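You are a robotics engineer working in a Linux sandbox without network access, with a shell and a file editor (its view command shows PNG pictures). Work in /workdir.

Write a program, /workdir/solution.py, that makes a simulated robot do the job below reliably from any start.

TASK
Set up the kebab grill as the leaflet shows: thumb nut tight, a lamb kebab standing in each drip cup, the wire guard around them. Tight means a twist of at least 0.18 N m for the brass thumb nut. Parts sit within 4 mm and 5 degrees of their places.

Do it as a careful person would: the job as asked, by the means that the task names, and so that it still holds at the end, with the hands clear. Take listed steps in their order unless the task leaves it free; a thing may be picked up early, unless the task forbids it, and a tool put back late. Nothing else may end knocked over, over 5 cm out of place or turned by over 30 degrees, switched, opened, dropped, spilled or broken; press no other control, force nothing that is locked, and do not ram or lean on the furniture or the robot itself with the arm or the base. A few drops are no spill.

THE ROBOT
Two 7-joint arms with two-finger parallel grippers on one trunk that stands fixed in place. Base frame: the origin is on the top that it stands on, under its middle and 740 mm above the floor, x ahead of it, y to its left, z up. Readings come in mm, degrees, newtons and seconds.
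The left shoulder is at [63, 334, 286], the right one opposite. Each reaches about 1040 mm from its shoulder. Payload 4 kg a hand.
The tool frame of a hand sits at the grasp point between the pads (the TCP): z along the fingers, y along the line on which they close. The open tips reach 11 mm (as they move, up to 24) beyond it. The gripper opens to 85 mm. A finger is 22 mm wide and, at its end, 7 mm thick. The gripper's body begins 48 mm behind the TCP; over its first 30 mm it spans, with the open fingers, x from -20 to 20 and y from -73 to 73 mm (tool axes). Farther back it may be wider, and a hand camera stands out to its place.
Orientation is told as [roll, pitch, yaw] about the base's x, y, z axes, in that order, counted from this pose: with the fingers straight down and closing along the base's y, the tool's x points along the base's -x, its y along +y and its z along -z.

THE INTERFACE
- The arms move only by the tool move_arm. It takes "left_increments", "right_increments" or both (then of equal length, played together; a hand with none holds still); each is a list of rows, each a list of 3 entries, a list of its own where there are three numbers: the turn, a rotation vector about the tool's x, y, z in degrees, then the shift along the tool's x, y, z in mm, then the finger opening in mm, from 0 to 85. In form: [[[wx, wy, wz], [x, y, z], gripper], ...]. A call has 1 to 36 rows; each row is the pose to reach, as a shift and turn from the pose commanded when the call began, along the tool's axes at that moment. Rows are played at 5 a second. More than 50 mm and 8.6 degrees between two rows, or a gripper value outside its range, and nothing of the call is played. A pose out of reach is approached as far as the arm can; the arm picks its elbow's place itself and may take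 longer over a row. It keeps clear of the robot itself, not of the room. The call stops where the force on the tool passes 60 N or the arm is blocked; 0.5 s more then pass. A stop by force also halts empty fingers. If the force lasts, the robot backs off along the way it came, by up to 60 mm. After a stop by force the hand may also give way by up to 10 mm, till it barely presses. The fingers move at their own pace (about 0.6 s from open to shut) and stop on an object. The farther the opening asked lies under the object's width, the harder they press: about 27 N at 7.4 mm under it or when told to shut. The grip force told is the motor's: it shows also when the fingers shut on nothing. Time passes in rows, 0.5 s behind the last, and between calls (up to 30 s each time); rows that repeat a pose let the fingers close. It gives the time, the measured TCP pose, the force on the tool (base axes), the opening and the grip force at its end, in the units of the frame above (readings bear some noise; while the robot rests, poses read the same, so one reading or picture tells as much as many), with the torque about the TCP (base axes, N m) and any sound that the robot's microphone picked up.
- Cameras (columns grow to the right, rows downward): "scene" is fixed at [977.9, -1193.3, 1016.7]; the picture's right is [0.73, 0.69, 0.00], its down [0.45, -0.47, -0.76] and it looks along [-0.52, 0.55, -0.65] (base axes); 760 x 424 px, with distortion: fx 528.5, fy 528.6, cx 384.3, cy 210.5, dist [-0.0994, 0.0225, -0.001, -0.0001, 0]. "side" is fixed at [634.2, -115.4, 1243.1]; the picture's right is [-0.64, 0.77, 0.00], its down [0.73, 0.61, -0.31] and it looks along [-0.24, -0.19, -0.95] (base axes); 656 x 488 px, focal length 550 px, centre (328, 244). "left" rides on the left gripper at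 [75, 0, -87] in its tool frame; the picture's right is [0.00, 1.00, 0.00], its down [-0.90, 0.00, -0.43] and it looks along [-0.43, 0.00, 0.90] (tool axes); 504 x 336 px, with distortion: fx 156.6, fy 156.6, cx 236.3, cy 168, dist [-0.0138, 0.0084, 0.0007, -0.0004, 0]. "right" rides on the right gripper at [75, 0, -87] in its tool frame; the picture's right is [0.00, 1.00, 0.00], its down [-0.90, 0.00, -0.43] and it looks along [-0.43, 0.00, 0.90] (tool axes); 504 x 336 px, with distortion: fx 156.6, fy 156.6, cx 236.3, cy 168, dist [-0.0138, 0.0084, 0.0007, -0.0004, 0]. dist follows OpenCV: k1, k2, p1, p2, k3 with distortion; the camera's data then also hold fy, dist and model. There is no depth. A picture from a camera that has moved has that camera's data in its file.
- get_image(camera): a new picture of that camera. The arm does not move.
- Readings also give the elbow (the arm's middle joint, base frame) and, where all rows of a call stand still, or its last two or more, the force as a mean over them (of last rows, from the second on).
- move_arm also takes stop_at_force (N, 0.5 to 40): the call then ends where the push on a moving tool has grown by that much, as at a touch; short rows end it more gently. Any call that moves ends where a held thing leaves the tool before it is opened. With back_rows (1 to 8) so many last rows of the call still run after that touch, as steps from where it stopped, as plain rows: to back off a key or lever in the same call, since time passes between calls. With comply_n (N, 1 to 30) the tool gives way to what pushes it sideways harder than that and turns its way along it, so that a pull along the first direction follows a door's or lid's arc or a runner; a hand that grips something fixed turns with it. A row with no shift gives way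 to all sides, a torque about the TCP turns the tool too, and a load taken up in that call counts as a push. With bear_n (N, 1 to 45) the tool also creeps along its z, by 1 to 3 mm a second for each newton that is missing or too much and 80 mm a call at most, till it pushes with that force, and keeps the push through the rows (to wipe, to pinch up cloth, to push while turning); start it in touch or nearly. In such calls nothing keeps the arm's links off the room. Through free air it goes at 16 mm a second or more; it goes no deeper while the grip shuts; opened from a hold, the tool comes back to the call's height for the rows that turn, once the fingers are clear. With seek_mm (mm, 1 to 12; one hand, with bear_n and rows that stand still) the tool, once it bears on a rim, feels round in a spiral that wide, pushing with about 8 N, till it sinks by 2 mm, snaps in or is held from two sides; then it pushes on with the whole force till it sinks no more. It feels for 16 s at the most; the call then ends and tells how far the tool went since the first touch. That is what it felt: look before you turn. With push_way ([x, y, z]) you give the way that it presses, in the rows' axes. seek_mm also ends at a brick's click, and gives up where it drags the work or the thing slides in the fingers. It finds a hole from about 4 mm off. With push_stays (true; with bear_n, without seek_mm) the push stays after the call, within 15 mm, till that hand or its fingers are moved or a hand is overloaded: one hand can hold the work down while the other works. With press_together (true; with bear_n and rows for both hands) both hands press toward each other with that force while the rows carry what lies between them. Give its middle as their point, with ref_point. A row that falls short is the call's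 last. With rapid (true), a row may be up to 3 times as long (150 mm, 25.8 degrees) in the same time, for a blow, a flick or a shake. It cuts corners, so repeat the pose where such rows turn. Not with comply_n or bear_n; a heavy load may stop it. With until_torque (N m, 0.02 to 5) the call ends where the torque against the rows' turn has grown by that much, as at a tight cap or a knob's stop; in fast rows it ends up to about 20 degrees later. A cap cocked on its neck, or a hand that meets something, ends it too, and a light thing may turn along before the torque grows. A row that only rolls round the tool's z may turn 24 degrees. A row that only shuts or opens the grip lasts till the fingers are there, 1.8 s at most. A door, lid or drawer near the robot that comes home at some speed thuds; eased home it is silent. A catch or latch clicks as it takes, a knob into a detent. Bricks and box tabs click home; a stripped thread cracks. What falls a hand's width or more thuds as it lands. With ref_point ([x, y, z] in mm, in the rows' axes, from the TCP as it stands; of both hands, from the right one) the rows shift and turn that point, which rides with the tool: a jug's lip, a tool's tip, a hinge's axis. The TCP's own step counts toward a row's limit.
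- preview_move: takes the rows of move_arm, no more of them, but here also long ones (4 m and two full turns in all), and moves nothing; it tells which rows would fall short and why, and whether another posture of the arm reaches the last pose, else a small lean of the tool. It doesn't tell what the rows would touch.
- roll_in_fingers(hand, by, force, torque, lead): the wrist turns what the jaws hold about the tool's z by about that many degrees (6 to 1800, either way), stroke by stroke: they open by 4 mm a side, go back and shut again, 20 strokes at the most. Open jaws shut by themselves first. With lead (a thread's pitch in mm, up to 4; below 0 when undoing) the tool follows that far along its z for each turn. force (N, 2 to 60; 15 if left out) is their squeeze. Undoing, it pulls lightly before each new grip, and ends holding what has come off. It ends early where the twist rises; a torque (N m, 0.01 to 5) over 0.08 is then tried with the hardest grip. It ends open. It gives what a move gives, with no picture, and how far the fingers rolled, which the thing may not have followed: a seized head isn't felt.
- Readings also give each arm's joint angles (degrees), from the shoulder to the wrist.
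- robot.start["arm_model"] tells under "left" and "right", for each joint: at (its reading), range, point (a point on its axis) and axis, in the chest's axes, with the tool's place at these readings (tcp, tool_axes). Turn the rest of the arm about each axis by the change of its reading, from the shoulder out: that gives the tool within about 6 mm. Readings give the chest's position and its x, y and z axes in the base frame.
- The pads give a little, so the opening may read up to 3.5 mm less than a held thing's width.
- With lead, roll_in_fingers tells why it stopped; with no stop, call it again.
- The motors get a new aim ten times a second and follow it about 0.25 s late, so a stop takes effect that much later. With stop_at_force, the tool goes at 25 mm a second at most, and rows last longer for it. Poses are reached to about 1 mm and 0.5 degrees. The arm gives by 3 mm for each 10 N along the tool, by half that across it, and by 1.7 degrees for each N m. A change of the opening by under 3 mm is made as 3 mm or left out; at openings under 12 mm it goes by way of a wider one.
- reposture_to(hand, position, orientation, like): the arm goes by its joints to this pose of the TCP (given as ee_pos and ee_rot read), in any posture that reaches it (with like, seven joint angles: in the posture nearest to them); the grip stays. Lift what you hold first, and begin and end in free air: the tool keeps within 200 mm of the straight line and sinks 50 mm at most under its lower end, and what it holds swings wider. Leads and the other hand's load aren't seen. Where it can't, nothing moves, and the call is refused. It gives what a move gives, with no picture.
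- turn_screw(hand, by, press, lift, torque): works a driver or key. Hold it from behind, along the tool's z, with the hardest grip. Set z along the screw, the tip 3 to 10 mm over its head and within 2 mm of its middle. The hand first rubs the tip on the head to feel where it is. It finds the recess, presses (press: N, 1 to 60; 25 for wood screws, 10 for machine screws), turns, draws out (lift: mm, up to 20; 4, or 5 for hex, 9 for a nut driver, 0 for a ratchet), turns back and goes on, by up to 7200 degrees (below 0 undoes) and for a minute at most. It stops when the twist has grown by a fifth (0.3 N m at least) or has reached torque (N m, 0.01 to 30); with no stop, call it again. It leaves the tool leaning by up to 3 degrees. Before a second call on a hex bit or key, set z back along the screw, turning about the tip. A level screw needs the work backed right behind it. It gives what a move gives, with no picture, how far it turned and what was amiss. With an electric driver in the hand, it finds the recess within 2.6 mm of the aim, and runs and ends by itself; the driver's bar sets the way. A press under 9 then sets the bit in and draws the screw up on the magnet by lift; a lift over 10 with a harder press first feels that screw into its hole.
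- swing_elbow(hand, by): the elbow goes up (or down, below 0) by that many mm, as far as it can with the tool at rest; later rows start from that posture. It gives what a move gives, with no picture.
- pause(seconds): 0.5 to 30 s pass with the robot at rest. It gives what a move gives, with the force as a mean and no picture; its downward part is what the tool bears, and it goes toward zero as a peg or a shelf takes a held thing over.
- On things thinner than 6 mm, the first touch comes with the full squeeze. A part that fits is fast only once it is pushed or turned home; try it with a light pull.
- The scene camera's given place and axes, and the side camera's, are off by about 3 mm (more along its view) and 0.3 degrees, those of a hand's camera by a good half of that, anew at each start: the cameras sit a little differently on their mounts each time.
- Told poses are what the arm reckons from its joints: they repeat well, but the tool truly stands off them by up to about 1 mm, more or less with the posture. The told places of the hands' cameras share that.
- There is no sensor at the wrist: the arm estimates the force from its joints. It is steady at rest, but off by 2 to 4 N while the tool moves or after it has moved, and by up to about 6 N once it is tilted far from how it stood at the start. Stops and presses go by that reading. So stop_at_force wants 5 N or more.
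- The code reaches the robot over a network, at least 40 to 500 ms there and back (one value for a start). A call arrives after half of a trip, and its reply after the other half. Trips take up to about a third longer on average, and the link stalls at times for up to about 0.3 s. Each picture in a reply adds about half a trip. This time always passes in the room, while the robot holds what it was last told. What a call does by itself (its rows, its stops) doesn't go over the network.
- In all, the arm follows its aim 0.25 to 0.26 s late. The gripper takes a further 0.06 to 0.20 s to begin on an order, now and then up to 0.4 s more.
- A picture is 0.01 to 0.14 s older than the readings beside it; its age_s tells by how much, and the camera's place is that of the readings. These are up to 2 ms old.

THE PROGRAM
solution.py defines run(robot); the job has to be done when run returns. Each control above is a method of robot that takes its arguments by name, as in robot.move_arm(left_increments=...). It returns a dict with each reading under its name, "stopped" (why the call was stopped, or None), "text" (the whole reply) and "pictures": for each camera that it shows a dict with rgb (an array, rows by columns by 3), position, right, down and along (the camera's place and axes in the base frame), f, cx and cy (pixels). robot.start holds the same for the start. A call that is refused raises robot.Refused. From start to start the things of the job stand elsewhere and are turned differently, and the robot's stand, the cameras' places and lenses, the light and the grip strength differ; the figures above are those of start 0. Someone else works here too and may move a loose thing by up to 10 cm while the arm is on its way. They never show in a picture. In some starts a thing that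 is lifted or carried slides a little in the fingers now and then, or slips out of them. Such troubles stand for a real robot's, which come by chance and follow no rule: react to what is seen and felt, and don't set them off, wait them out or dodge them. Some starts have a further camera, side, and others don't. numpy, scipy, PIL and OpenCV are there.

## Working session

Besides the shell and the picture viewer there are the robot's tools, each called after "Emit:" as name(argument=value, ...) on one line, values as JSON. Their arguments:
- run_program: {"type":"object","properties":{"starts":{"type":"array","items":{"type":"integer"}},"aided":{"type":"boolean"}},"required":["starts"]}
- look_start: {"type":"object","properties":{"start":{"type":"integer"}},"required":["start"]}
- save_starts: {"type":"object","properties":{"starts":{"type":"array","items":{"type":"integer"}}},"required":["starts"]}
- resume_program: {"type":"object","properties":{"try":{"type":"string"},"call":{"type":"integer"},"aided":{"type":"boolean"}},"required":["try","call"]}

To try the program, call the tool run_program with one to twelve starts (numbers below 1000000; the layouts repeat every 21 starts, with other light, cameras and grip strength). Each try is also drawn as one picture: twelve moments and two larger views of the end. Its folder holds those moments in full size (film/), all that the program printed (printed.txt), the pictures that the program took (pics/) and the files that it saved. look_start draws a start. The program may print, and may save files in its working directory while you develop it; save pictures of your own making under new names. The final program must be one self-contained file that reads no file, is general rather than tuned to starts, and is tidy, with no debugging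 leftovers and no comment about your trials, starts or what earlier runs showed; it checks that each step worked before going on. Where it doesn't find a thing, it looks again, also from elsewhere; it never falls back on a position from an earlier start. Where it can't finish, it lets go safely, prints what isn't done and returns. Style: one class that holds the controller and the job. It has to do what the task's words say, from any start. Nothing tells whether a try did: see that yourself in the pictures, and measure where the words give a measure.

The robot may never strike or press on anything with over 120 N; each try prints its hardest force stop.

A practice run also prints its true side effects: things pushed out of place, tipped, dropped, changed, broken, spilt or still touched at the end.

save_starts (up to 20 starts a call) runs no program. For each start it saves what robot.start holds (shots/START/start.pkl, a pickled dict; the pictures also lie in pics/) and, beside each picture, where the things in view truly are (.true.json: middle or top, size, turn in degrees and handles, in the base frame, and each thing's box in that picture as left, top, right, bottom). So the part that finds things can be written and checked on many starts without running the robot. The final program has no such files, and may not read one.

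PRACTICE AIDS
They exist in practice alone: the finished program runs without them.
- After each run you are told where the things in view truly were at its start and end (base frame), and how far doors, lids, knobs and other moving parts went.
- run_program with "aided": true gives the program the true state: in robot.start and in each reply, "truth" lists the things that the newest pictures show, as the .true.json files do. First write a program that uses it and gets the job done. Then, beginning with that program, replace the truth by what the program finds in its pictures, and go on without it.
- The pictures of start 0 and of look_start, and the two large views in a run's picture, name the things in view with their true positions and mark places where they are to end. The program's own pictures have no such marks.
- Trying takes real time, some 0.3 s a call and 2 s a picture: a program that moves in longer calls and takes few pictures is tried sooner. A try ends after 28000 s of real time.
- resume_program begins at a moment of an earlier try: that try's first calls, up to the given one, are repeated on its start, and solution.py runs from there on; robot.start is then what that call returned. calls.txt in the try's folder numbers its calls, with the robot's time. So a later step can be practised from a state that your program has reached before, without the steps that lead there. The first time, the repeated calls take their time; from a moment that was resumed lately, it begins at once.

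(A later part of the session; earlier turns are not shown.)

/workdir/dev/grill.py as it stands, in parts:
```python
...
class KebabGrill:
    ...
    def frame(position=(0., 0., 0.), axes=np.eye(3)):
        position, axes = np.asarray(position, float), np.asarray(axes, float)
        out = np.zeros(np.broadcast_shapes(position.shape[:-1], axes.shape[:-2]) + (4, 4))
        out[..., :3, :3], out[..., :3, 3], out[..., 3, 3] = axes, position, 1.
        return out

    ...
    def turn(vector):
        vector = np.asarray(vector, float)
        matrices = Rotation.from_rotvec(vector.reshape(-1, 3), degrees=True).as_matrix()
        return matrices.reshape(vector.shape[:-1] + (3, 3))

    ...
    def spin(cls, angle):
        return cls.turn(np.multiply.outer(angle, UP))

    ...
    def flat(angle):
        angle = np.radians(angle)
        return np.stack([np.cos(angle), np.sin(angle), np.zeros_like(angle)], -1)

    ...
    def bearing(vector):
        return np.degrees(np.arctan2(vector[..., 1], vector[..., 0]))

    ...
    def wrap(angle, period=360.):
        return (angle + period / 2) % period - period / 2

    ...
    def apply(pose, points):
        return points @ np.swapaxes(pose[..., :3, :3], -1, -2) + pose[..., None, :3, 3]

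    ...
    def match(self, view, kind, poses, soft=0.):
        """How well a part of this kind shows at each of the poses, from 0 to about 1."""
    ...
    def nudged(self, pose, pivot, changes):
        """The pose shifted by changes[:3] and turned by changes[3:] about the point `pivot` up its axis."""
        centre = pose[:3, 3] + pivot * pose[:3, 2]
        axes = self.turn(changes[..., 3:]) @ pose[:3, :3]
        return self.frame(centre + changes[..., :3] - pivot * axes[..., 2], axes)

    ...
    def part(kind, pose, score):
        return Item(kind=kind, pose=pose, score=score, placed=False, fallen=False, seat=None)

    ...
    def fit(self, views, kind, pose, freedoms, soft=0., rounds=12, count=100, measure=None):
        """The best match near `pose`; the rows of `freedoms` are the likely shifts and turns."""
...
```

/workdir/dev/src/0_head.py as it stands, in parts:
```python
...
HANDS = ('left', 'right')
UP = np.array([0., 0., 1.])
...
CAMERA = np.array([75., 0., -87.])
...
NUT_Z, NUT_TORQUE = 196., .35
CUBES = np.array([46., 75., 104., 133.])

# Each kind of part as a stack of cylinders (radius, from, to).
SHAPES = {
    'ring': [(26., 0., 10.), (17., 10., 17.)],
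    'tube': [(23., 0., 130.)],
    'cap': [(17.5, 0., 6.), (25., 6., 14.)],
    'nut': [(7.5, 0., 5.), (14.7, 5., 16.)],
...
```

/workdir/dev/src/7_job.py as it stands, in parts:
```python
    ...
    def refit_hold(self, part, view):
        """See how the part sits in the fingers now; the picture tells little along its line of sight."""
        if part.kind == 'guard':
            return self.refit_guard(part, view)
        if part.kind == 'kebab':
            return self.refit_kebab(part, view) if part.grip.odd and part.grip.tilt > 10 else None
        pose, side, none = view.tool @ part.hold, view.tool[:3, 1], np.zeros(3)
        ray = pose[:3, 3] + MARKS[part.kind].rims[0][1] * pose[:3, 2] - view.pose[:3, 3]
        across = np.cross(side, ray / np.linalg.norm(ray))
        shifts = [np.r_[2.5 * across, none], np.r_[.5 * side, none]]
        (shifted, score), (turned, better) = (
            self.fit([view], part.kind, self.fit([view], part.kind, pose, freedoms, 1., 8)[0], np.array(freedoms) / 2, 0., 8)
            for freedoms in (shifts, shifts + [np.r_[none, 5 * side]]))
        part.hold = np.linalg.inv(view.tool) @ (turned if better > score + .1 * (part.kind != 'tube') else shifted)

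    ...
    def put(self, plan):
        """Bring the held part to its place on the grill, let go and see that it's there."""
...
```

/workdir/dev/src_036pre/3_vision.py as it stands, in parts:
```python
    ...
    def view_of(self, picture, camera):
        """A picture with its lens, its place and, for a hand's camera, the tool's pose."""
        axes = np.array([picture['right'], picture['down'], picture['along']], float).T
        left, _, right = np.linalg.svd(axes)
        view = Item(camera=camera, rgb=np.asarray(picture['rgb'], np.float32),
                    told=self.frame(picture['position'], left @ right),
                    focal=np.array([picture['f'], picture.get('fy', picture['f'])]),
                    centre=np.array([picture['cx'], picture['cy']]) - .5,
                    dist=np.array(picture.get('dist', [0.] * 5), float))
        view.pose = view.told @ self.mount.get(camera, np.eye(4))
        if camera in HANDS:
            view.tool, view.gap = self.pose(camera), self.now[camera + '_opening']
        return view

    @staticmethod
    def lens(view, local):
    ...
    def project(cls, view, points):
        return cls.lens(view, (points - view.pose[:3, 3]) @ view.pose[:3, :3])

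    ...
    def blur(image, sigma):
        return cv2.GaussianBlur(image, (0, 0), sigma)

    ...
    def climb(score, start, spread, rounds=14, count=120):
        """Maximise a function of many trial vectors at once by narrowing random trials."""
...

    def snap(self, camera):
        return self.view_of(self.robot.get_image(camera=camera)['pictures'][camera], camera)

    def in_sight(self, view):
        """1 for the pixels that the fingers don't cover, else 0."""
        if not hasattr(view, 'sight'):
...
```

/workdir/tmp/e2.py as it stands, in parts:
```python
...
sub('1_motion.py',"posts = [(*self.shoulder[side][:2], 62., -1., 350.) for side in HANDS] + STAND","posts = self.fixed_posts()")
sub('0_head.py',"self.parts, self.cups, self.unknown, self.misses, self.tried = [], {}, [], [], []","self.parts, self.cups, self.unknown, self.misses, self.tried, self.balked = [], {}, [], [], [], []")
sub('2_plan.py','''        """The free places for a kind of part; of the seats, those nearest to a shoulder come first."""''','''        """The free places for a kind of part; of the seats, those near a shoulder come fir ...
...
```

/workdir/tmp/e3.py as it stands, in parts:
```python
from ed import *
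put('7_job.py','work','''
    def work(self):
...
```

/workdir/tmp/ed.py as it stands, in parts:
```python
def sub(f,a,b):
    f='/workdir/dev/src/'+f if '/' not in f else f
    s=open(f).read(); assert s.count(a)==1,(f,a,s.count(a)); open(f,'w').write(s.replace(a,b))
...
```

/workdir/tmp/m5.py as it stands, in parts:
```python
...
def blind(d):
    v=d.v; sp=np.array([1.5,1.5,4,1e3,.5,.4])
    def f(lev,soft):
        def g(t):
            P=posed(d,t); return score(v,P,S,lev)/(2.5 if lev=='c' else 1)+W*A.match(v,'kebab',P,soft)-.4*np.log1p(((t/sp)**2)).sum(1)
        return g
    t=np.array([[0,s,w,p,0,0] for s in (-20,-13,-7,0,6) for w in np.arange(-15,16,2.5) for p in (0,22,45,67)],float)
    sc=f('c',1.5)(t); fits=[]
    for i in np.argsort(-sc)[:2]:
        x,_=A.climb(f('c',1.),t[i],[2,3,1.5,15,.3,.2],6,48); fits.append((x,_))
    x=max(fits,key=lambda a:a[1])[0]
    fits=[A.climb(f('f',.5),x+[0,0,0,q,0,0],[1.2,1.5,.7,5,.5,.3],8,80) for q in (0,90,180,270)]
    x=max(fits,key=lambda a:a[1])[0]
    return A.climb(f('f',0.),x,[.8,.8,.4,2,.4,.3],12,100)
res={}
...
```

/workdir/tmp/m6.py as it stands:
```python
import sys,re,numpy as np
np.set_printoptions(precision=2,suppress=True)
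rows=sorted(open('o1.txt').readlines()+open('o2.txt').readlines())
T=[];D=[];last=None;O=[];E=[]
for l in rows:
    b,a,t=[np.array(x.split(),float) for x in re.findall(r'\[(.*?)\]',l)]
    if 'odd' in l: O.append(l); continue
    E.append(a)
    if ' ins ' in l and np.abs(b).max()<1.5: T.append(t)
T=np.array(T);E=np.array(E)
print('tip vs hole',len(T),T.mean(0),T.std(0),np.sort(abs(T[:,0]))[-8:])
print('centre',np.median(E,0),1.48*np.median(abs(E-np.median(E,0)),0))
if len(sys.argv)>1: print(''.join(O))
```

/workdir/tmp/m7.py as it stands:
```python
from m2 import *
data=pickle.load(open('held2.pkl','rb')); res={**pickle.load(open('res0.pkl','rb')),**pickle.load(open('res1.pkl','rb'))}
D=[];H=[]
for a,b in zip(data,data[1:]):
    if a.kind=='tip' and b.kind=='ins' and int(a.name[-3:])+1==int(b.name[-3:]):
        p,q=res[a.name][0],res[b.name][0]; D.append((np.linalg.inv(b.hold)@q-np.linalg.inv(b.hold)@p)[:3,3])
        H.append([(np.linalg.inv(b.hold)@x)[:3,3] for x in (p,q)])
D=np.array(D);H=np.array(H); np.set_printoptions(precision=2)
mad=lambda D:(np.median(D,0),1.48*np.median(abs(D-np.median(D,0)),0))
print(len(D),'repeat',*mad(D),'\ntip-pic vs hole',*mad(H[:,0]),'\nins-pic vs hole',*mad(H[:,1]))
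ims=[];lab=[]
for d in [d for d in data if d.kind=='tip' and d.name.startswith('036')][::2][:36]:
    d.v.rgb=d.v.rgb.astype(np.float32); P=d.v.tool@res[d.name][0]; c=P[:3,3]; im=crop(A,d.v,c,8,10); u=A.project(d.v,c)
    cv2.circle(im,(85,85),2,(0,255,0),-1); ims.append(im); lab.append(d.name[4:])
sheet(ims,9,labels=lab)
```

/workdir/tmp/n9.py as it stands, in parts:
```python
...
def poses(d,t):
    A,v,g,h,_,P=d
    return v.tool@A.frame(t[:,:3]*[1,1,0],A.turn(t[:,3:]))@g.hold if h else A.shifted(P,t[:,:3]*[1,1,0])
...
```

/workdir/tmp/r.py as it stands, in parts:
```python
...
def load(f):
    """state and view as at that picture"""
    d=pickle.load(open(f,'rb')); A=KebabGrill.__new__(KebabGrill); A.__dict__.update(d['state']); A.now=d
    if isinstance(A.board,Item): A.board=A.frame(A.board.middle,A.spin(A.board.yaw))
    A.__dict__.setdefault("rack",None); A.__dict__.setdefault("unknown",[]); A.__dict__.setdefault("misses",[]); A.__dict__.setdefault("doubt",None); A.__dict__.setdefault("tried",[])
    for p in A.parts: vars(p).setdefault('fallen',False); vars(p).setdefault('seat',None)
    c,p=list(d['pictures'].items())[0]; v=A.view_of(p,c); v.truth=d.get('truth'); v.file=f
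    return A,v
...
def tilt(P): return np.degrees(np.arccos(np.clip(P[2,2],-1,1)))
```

View /workdir/tmp/a.png

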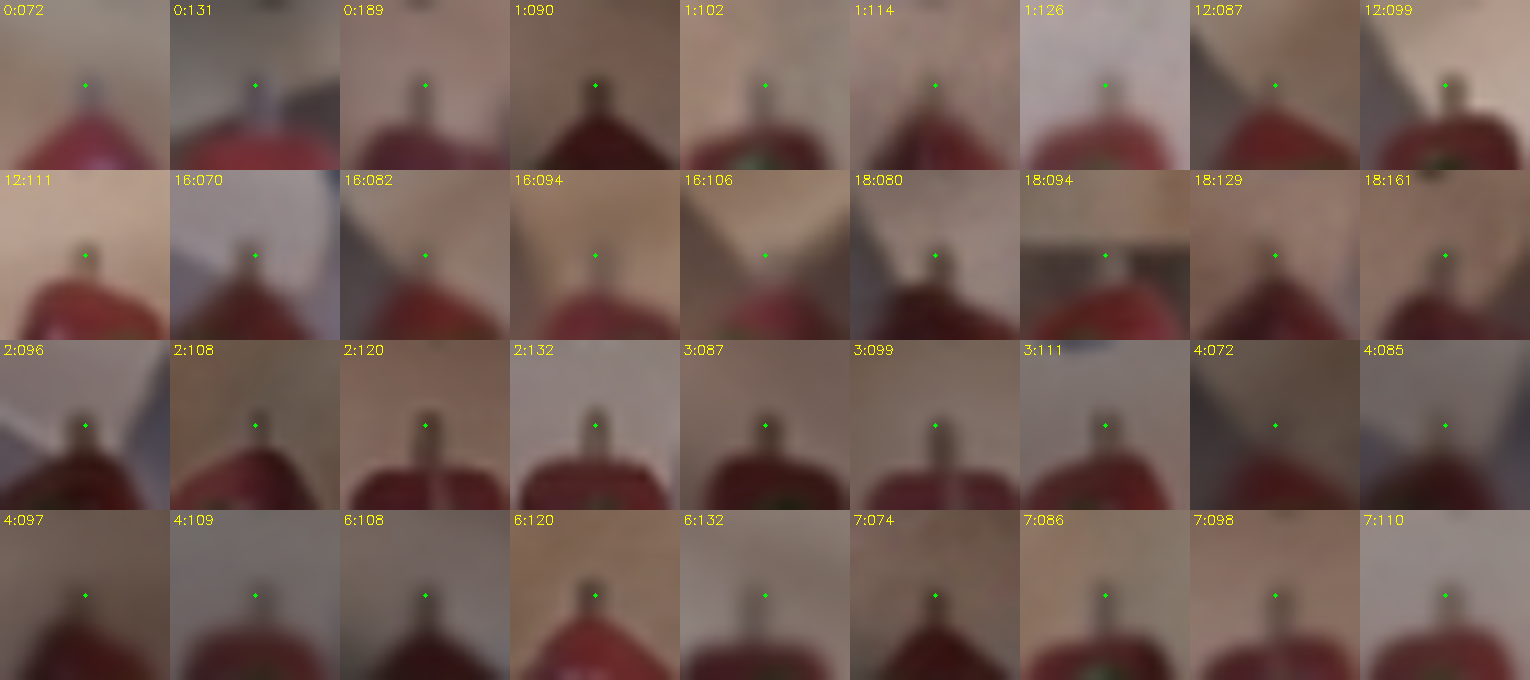

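```bash
cd /workdir/tmp; sed -i 's/sp=np.array(\[1.5,1.5,4,1e3,.5,.4\])/sp=np.array([1.5,1.5,4,1e3,1.5,1.5])/; s/\[1.2,1.5,.7,5,.5,.3\]/[1.2,1.5,.7,5,.7,.6]/; s/\[.8,.8,.4,2,.4,.3\]/[.8,.8,.4,2,.5,.4]/' m5.py;  (python m5.py 0 > o1.txt & python m5.py 1 > o2.txt; wait); python m6.py; python m7.py; grep -B4 "no clear way" ../runs/036_*/log.txt | cut -c9-210 | head -90
```

```text
tip vs hole 80 [ 0.39 -0.04 -0.06] [1.07 1.11 0.38] [2.  2.  2.1 2.2 2.3 2.7 3.2 4.2]
centre [ 0.2 -0.2  0.1] [0.74 0.52 0.59]
108 repeat [ 0.35 -0.16 -0.15] [0.74 0.67 0.34] 
tip-pic vs hole [0.1  0.04 0.01] [0.93 1.76 0.26] 
ins-pic vs hole [ 0.55 -0.16 -0.1 ] [0.98 1.43 0.48]
036_start0/log.txt-[1274|107] examine [129, 130] kebab[301.9 -24.   10. ]/0 moved [ 0.3 -0.3  0. ] [51. 57.]
036_start0/log.txt-[1285|107] tip 131 [-7.5 -5.5 25. ] foot moved [ 8.6  0.  -2.6]
036_start0/log.txt-[1285|107] take ok op 13.3 F [-0.7, 0.9, 0.1] stop 
036_start0/log.txt-[1285|110] !! no way left [300.4 -27.1 258.2] [ 230.7 -314.2  276.3]
036_start0/log.txt:[1285|110] !! bring raised RuntimeError('there is no clear way for the kebab')

036_start0/log.txt-[1565|153] examine [160, 161] kebab[358.4 -35.8  10. ]/0 moved [-0.2 -0.2  0. ] [51. 60.]
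036_start0/log.txt-[1576|153] tip 162 [-4.5  5.5 25. ] foot moved [-6.2  0.   1.5]
036_start0/log.txt-[1576|153] take ok op 13.3 F [-1.4, 1.3, -0.6] stop 
036_start0/log.txt-[1576|156] !! no way left [357.7 -39.1 259. ] [ 283.  -302.3  277.3]
036_start0/log.txt:[1576|156] !! bring raised RuntimeError('there is no clear way for the kebab')

036_start0/log.txt-[2034|247] examine [238] kebab[ 176.9 -163.1   11. ]/90 moved [0.9 0.5 0. ] [47.]
036_start0/log.txt-[2043|248] examine [238, 239] kebab[ 176.6 -162.5   11. ]/90 moved [-0.3  0.5  0. ] [47. 49.]
036_start0/log.txt-[2054|248] take ok op 24.4 F [-0.7, -0.3, -2.3] stop 
036_start0/log.txt-[2054|255] !! no way left [  94.7 -218.9   73.3] [ 299.6 -424.4   92.9]
036_start0/log.txt:[2054|255] !! set_down raised RuntimeError('there is no clear way for the kebab')

036_start18/log.txt-[952|45] examine [78, 79] kebab[236.7 -26.   10. ]/0 moved [-0.3 -0.   0. ] [62. 70.]
036_start18/log.txt-[965|45] tip 80 [-2.  -3.5 25. ] foot moved [ 0.  0. -0.]
036_start18/log.txt-[965|45] take ok op 13.2 F [0.6, 1.8, -1.2] stop 
036_start18/log.txt-[965|47] !! no way left [238.8 -27.7 258.8] [ 227.7 -305.1  276.6]
036_start18/log.txt:[965|47] !! bring raised RuntimeError('there is no clear way for the kebab')

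036_start18/log.txt-[1037|50] examine [92, 93] kebab[358.7 -35.   10. ]/0 moved [-0.  -0.5  0. ] [55. 47.]
036_start18/log.txt-[1050|50] tip 94 [-4.  6. 25.] foot moved [-6.8  0.   1.7]
036_start18/log.txt-[1050|50] take ok op 13.2 F [0.7, 0.5, -2.1] stop 
036_start18/log.txt-[1050|54] !! no way left [359.3 -38.9 258.6] [ 282.8 -294.2  276.3]
036_start18/log.txt:[1050|54] !! bring raised RuntimeError('there is no clear way for the kebab')

036_start18/log.txt-[1310|79] examine [119, 120] kebab[236.7 -37.2  10. ]/0 moved [ 0.4 -0.3  0. ] [57. 59.]
036_start18/log.txt-[1323|79] tip 121 [-6. -3. 25.] foot moved [-0.5 -0.   0.1]
036_start18/log.txt-[1323|79] take ok op 13.2 F [0.5, 0.9, -0.8] stop 
036_start18/log.txt-[1323|83] !! no way left [237.5 -40.  257.9] [ 309.9 -242.8  277.3]
036_start18/log.txt:[1323|83] !! bring raised RuntimeError('there is no clear way for the kebab')

036_start18/log.txt-[1606|95] examine [149, 150] kebab[378.1 -77.1  10. ]/0 moved [-0.7 -0.4  0. ] [62. 52.]
036_start18/log.txt-[1618|96] tip 151 [ 4.5  0.  25. ] foot moved [ 4.3  0.  -1.2]
036_start18/log.txt-[1618|96] take ok op 13.2 F [0.8, -0.2, -2.5] stop 
036_start18/log.txt-[1618|97] !! no way left [380.9 -75.8 263.9] [ 227.4 -302.8  277.1]
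036_start18/log.txt:[1618|97] !! bring raised RuntimeError('there is no clear way for the kebab')

036_start9/log.txt-[1971|163] examine [206] cup[  38.6 -196.3   29.7]/139 moved [-0.2  0.3  0. ] [56.]
036_start9/log.txt-[1981|163] examine [206, 207] cup[  38.9 -196.2   29.7]/139 moved [0.3 0.1 0. ] [56. 36.]
036_start9/log.txt-[1993|163] take ok op 45.2 F [-2.2, -0.7, -0.2] stop 
036_start9/log.txt-[1993|174] !! no way left [  51.6 -181.8   73.8] [ 242.  -518.    83.6]
036_start9/log.txt:[1993|174] !! set_down raised RuntimeError('there is no clear way for the cup')
```

View /workdir/tmp/a.png

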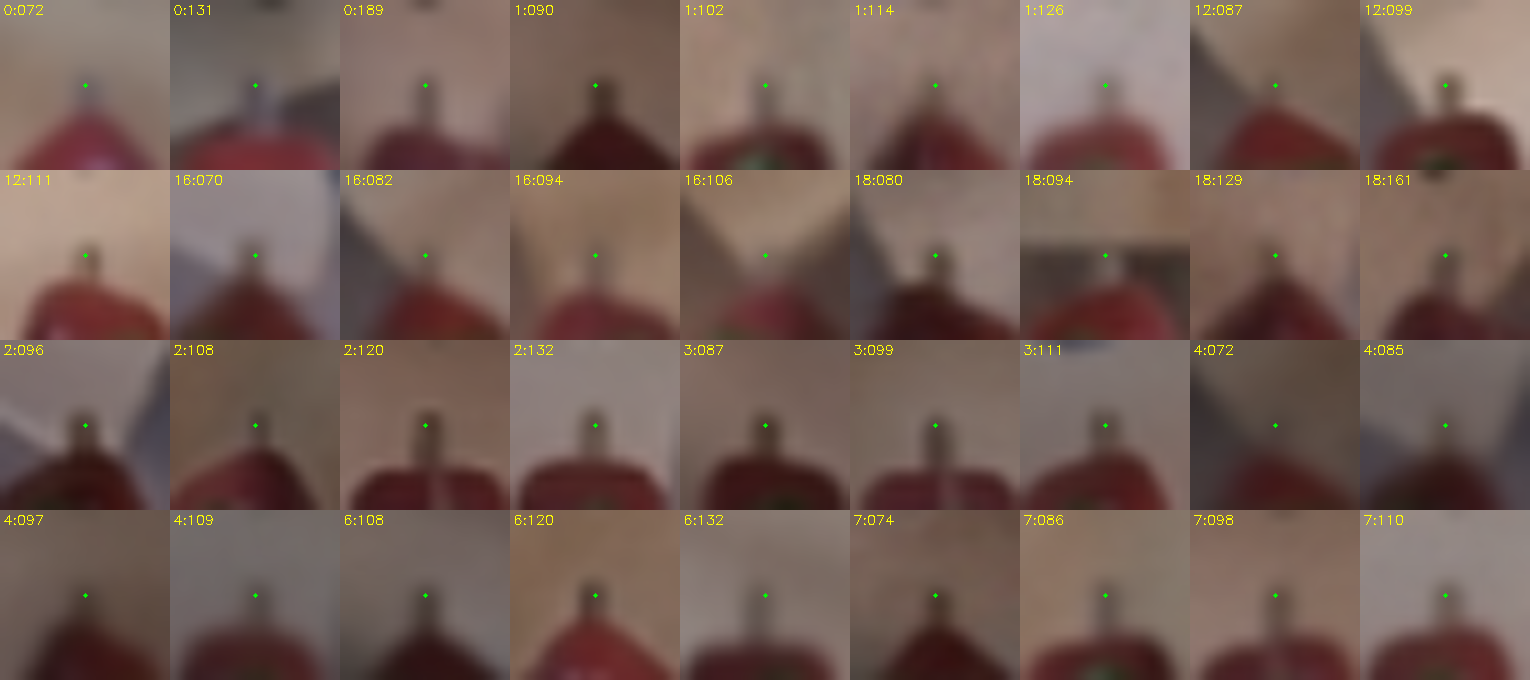

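```bash
cd /workdir/tmp; cp -r ../dev/src ../dev/src_036; cat > e10.py <<'E'
from ed import *
sub('0_head.py',"""CUBES = np.array([46., 75., 104., 133.])
""","""CUBES = np.array([46., 75., 104., 133.])
# The cubes and slices of a kebab from the tip up: middle, half sizes, tilts and twist, and how red and how yellow each is.
PIECES = np.array([(-.7, -.7, 48.2, 11., 10.1, 11., 2.1, -2.8, .3, 1., 0.), (-.2, .2, 62.5, 11.9, 11., 2.8, -3.2, -1.5, 38.9, -.7, .5),
                   (.5, .3, 74.6, 10.5, 9.7, 10., -2.7, .3, 72.7, 1., 0.), (-.1, -.2, 88.7, 10.7, 11.6, 2.3, 4.3, -1., 22.4, 0., 0.),
                   (.3, .5, 103.5, 9.5, 10.4, 10.5, -2., 1., 57.9, 1., 0.), (-.1, -.1, 116.9, 11.5, 10.5, 2.4, 5.1, -2.9, 6.7, .1, 1.),
                   (-.1, .8, 130.7, 10.2, 9.3, 9.7, -2.8, -1.4, 42.2, 1., 0.)])
""")
sub('3_vision.py',"""        view.pose = view.told @ self.mount.get(camera, np.eye(4))
        if camera in HANDS:
            view.tool, view.gap = self.pose(camera), self.now[camera + '_opening']
        return view""","""        if camera in HANDS:
            view.tool, view.gap = self.pose(camera), self.now[camera + '_opening']
            view.told[:3, 3] = self.apply(view.tool, CAMERA[None])[0]
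        view.pose = view.told @ self.mount.get(camera, np.eye(4))
        return view""")
sub('3_vision.py','''        """A picture with its lens, its place and, for a hand's camera, the tool's pose."""''','''        """A picture with its lens and its place. That of a hand's camera is reckoned from the tool's pose, so that both agree."""''')
put('3_vision.py','snap','''
    def snap(self, camera):
        self.now = {**self.now, **self.robot.get_image(camera=camera)}
        return self.view_of(self.now['pictures'][camera], camera)
''')
put('7_job.py','refit_kebab','''
    def kebab_hulls(self):
        """Points round each piece of a kebab and round its handle, in its own frame."""
        corners, bevels = np.array(list(itertools.product((-1, 1), repeat=3))), np.r_[np.eye(3), (1 - np.eye(3)) / 2 ** .5]
        hulls = [(corners[:, None] * (piece[3:6] - radius + radius * bevels)).reshape(-1, 3)
                 @ (self.turn([*piece[6:8], 0.]) @ self.spin(piece[8])).T + piece[:3]
                 for piece, radius in zip(PIECES, itertools.cycle((3.5, .6)))]
        around = self.flat(np.arange(0., 360., 30.))
        handle = [radius * around + z * UP for radius, z in ((3.5, 147.6), (5.5, 150.1), (6.2, 154.6), (6.2, 180.))]
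        return np.array(hulls + [np.vstack(handle)])

    def painter(self, view, pose, fine, coarse):
        """A measure for a kebab near `pose`: it is drawn, and its colours are weighed with the picture's between two blurs."""
        red, green, blue = np.moveaxis(self.blur(view.rgb, .5), -1, 0)
        tints = np.dstack([(red - green) / (red + green + 30), (green - blue) / (green + blue + 30) / 2])
        tints = (self.blur(tints, fine) - self.blur(tints, coarse)) * self.in_sight(view)[..., None]
        low = np.round(self.project(view, pose[:3, 3] + 100 * pose[:3, 2]) - [30, 90]).astype(int)
        tints = cv2.warpAffine(tints, np.c_[3 * np.eye(2), 1 - 3 * low], (180, 510), flags=cv2.INTER_CUBIC)
        tints, hulls, colours = cv2.split(tints), self.kebab_hulls(), np.zeros((2, 256), np.float32)
        colours[:, 1:len(hulls)] = PIECES[:, 9:].T

        def measure(poses):
            pixels = self.project(view, self.apply(poses[:, None], hulls))
            scores = []
            for pieces in np.round(8 * (3 * (pixels - low) + 1)).astype(np.int32):
                drawing = np.zeros(tints[0].shape, np.uint8)
                for label, piece in enumerate(pieces, 1):
                    cv2.fillConvexPoly(drawing, cv2.convexHull(piece), label, cv2.LINE_8, 3)
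                scores.append(sum(np.vdot(cv2.LUT(drawing, colour), tint) for colour, tint in zip(colours, tints)))
            return np.array(scores) / (6 + 3 * coarse / 1.8) + 6 * self.match(view, 'kebab', poses, fine)

        return measure

    def refit_kebab(self, part, view):
        """A kebab leans in its rack, and it may slide or swing between the pads. Trials hold its shifts along the
        pads, its axis and across the pads, its swings in and out of their plane, and its spin."""
        pose, side = view.tool @ part.hold, view.tool[:3, 1]
        ahead, likely = np.cross(side, pose[:3, 2]), np.array([1.5, 1.5, .8, 4., .6, 1e3])

        def moved(trials):
            changes = np.c_[trials[:, :3] @ [ahead, pose[:3, 2], side], trials[:, 3:5] @ [side, ahead]]
            return self.nudged(pose, 165., changes) @ self.frame(axes=self.spin(trials[:, 5]))

        def score(*blurs):
            measure = self.painter(view, pose, *blurs)
            return lambda trials: measure(moved(trials)) - .4 * np.log1p((trials / likely) ** 2).sum(axis=1)

        rough, fine = score(1.2, 5.), score(.3, 1.8)
        trials = np.array(list(itertools.product([0.], (-20, -13, -7, 0, 6), [0.], np.arange(-20., 21., 2.5), [0.], (0, 22, 45, 67))))
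        best, _ = max((self.climb(rough, trial, [2., 3., .3, 1.5, .2, 15.], 6, 48) for trial in trials[np.argsort(-rough(trials))[:3]]),
                      key=lambda fit: fit[1])
        best, _ = max((self.climb(fine, best + spin * np.eye(6)[5], [1.2, 1.5, .5, .7, .4, 5.], 8, 80) for spin in range(0, 360, 90)),
                      key=lambda fit: fit[1])
        best, part.score = self.climb(fine, best, [.8, .8, .4, .4, .3, 2.], 12, 100)
        part.hold = np.linalg.inv(view.tool) @ moved(best[None])[0]
''')
E
python e10.py; cd ..; python dev/build.py; cd tmp; cat > m10.py <<'E'
from r import *
K=KebabGrill; A=K.__new__(K)
data=pickle.load(open('held2.pkl','rb')); res={}
for d in data[int(sys.argv[1])::2]:
    d.v.rgb=d.v.rgb.astype(np.float32); P0=d.v.tool@d.hold; t0=time.time(); part=Item(hold=d.hold)
    A.refit_kebab(part,d.v); P=d.v.tool@part.hold; s=part.score; res[d.name]=(part.hold,s)
    if d.t is None: continue
    h=d.v.tool[:3,0]*[1,1,0]; h/=np.linalg.norm(h); B=np.array([h,np.cross(UP,h),UP])
    e0,e=(B@(d.t['centre']-(Q@[0,0,90,1])[:3]) for Q in (P0,P))
    print(d.name,d.kind,'odd%3.0f'%d.grip.tilt if d.grip and d.grip.odd else '      ','before',e0,'after',e,'tipmove',B@(P-P0)[:3,3],'tilt %.1f/%d'%(tilt(P),d.t['tilt']),'spin %4.0f'%A.wrap(A.bearing(P[:3,0])-d.t['yaw']),'s %.1f t %.1f'%(s,time.time()-t0),flush=True)
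    del d.v
pickle.dump(res,open(f'res{sys.argv[1]}.pkl','wb'))
E
(python m10.py 0 > o1.txt & python m10.py 1 > o2.txt; wait); python m6.py 1; python m7.py; cat o1.txt o2.txt | grep -v odd | awk '{print $(NF-2),$0}' | sort -n | head -8
```

```text
tip vs hole 80 [ 0.39 -0.05 -0.1 ] [1.03 0.82 0.43] [1.9 1.9 2.  2.  2.2 2.9 3.  4.1]
centre [ 0.2 -0.2  0. ] [0.59 0.44 0.59]
035_19:128 ins odd-45 before [ 0.9 -0.2  0.7] after [ 1.2 -0.1  0.8] tipmove [-0.8 -0.2 -0.1] tilt 0.6/1 spin   -1 s 5.0 t 1.2
035_19:129 ins odd-45 before [-3.6 -0.1  1. ] after [0.9 0.1 0.9] tipmove [-9.9 -0.3  0.3] tilt 3.5/3 spin   -2 s 5.2 t 1.5
035_19:197 ins odd 30 before [-0.6  0.7 -6.2] after [0.8 0.3 1.2] tipmove [-2.6  0.4 -7.4] tilt 0.7/1 spin   -3 s 32.8 t 1.6
035_19:227 ins odd-45 before [15.5  0.8  2.8] after [ 3.1 -0.   2.1] tipmove [25.2  1.3  1.6] tilt 8.3/11 spin   77 s 6.9 t 1.0
035_19:264 ins odd 38 before [-0.4 -0.1 -1.7] after [ 0.7 -0.9  1. ] tipmove [-1.8  1.6 -2.7] tilt 0.6/1 spin    1 s 36.0 t 1.0
035_5:155 ins odd-38 before [-1.6 -0.9 -2.4] after [ 1.  -1.8 -2.3] tipmove [-2.1  0.6 -0. ] tilt 0.2/1 spin    7 s 5.7 t 1.0
035_5:156 ins odd-38 before [ 0.1 -0.4 -1.4] after [ 0.9 -1.2 -1.5] tipmove [1.8 0.2 0.1] tilt 1.8/2 spin    4 s 5.8 t 1.0
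036_0:126 ins odd 45 before [ 1.1 -0.1 -0.2] after [ 2.7 -0.5  0.5] tipmove [-2.4  0.4 -0.7] tilt 0.6/1 spin   -4 s 39.7 t 1.0
036_0:156 ins odd 60 before [-18.4   1.5   3.5] after [2.3 0.2 0.5] tipmove [-45.2   2.3   6.4] tilt 15.8/17 spin   -1 s 35.8 t 1.0
036_0:157 ins odd 60 before [5.3 0.2 3.5] after [ 1.7 -0.4  1.8] tipmove [8.4 0.9 1.9] tilt 2.7/2 spin    0 s 38.1 t 1.0
036_18:116 ins odd 52 before [-0.4  0.7  0.1] after [1.4 0.2 0.5] tipmove [-3.2  0.5 -0.4] tilt 0.9/1 spin    2 s 44.0 t 1.1
036_18:200 ins odd-38 before [ 5.9 -1.2 -0.6] after [ 0.3 -1.2 -0.8] tipmove [14.3 -0.5  0.5] tilt 5.2/5 spin   -1 s 6.1 t 1.1
036_8:137 ins odd 60 before [ 1.4  0.4 -0.7] after [-0.6 -0.9 -0.3] tipmove [ 4.6  1.7 -0.3] tilt 1.7/1 spin   -5 s 44.0 t 1.0
036_8:138 ins odd 60 before [3.6 0.4 1.1] after [-0.5 -0.5 -0.1] tipmove [9.2 1.1 1.4] tilt 3.5/3 spin   -7 s 43.9 t 1.0

108 repeat [ 0.34 -0.11 -0.11] [0.67 0.51 0.38] 
tip-pic vs hole [0.05 0.21 0.03] [0.91 1.28 0.3 ] 
ins-pic vs hole [ 0.35 -0.02 -0.13] [1.03 1.05 0.45]
18.1 036_4:073 ins        before [ 1.5 -0.3  0.7] after [ 0.7 -1.2  1.1] tipmove [ 0.8  1.1 -0.4] tilt 0.3/0 spin   -2 s 18.1 t 1.0
19.6 036_18:169 ins        before [ 3.6 -0.3  1.5] after [-24.2   0.5 -35. ] tipmove [60.3 -1.3 42.6] tilt 21.3/3 spin   62 s 19.6 t 1.2
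20.0 036_4:072 tip        before [-1.   0.1  0.2] after [ 1.2 -0.4  0.5] tipmove [-5.   0.7 -0.3] tilt 1.7/2 spin    1 s 20.0 t 1.1
20.0 036_6:108 tip        before [-1.5  0.1  0.1] after [ 1.1 -0.1 -0.3] tipmove [-5.4  0.3  0.4] tilt 1.8/2 spin   -5 s 20.0 t 1.4
20.3 036_9:133 tip        before [3.2 0.5 0. ] after [ 1.1 -0.   0.3] tipmove [ 4.4  1.  -0.3] tilt 1.4/2 spin   -0 s 20.3 t 1.3
20.6 036_4:078 tip        before [-2.5 -0.6  0.5] after [ 0.3 -0.4  0.4] tipmove [-6.1 -0.2  0.1] tilt 2.1/2 spin   -3 s 20.6 t 1.3
21.3 036_7:074 tip        before [-1.   0.2 -0.4] after [ 0.9 -0.2 -0. ] tipmove [-4.4  0.6 -0.3] tilt 1.5/2 spin   -1 s 21.3 t 1.6
21.6 036_16:082 tip        before [-2.4  0.5  0.1] after [ 0.9 -0.5  0.3] tipmove [-6.9  2.1 -0.1] tilt 2.5/2 spin   -0 s 21.6 t 1.7
```

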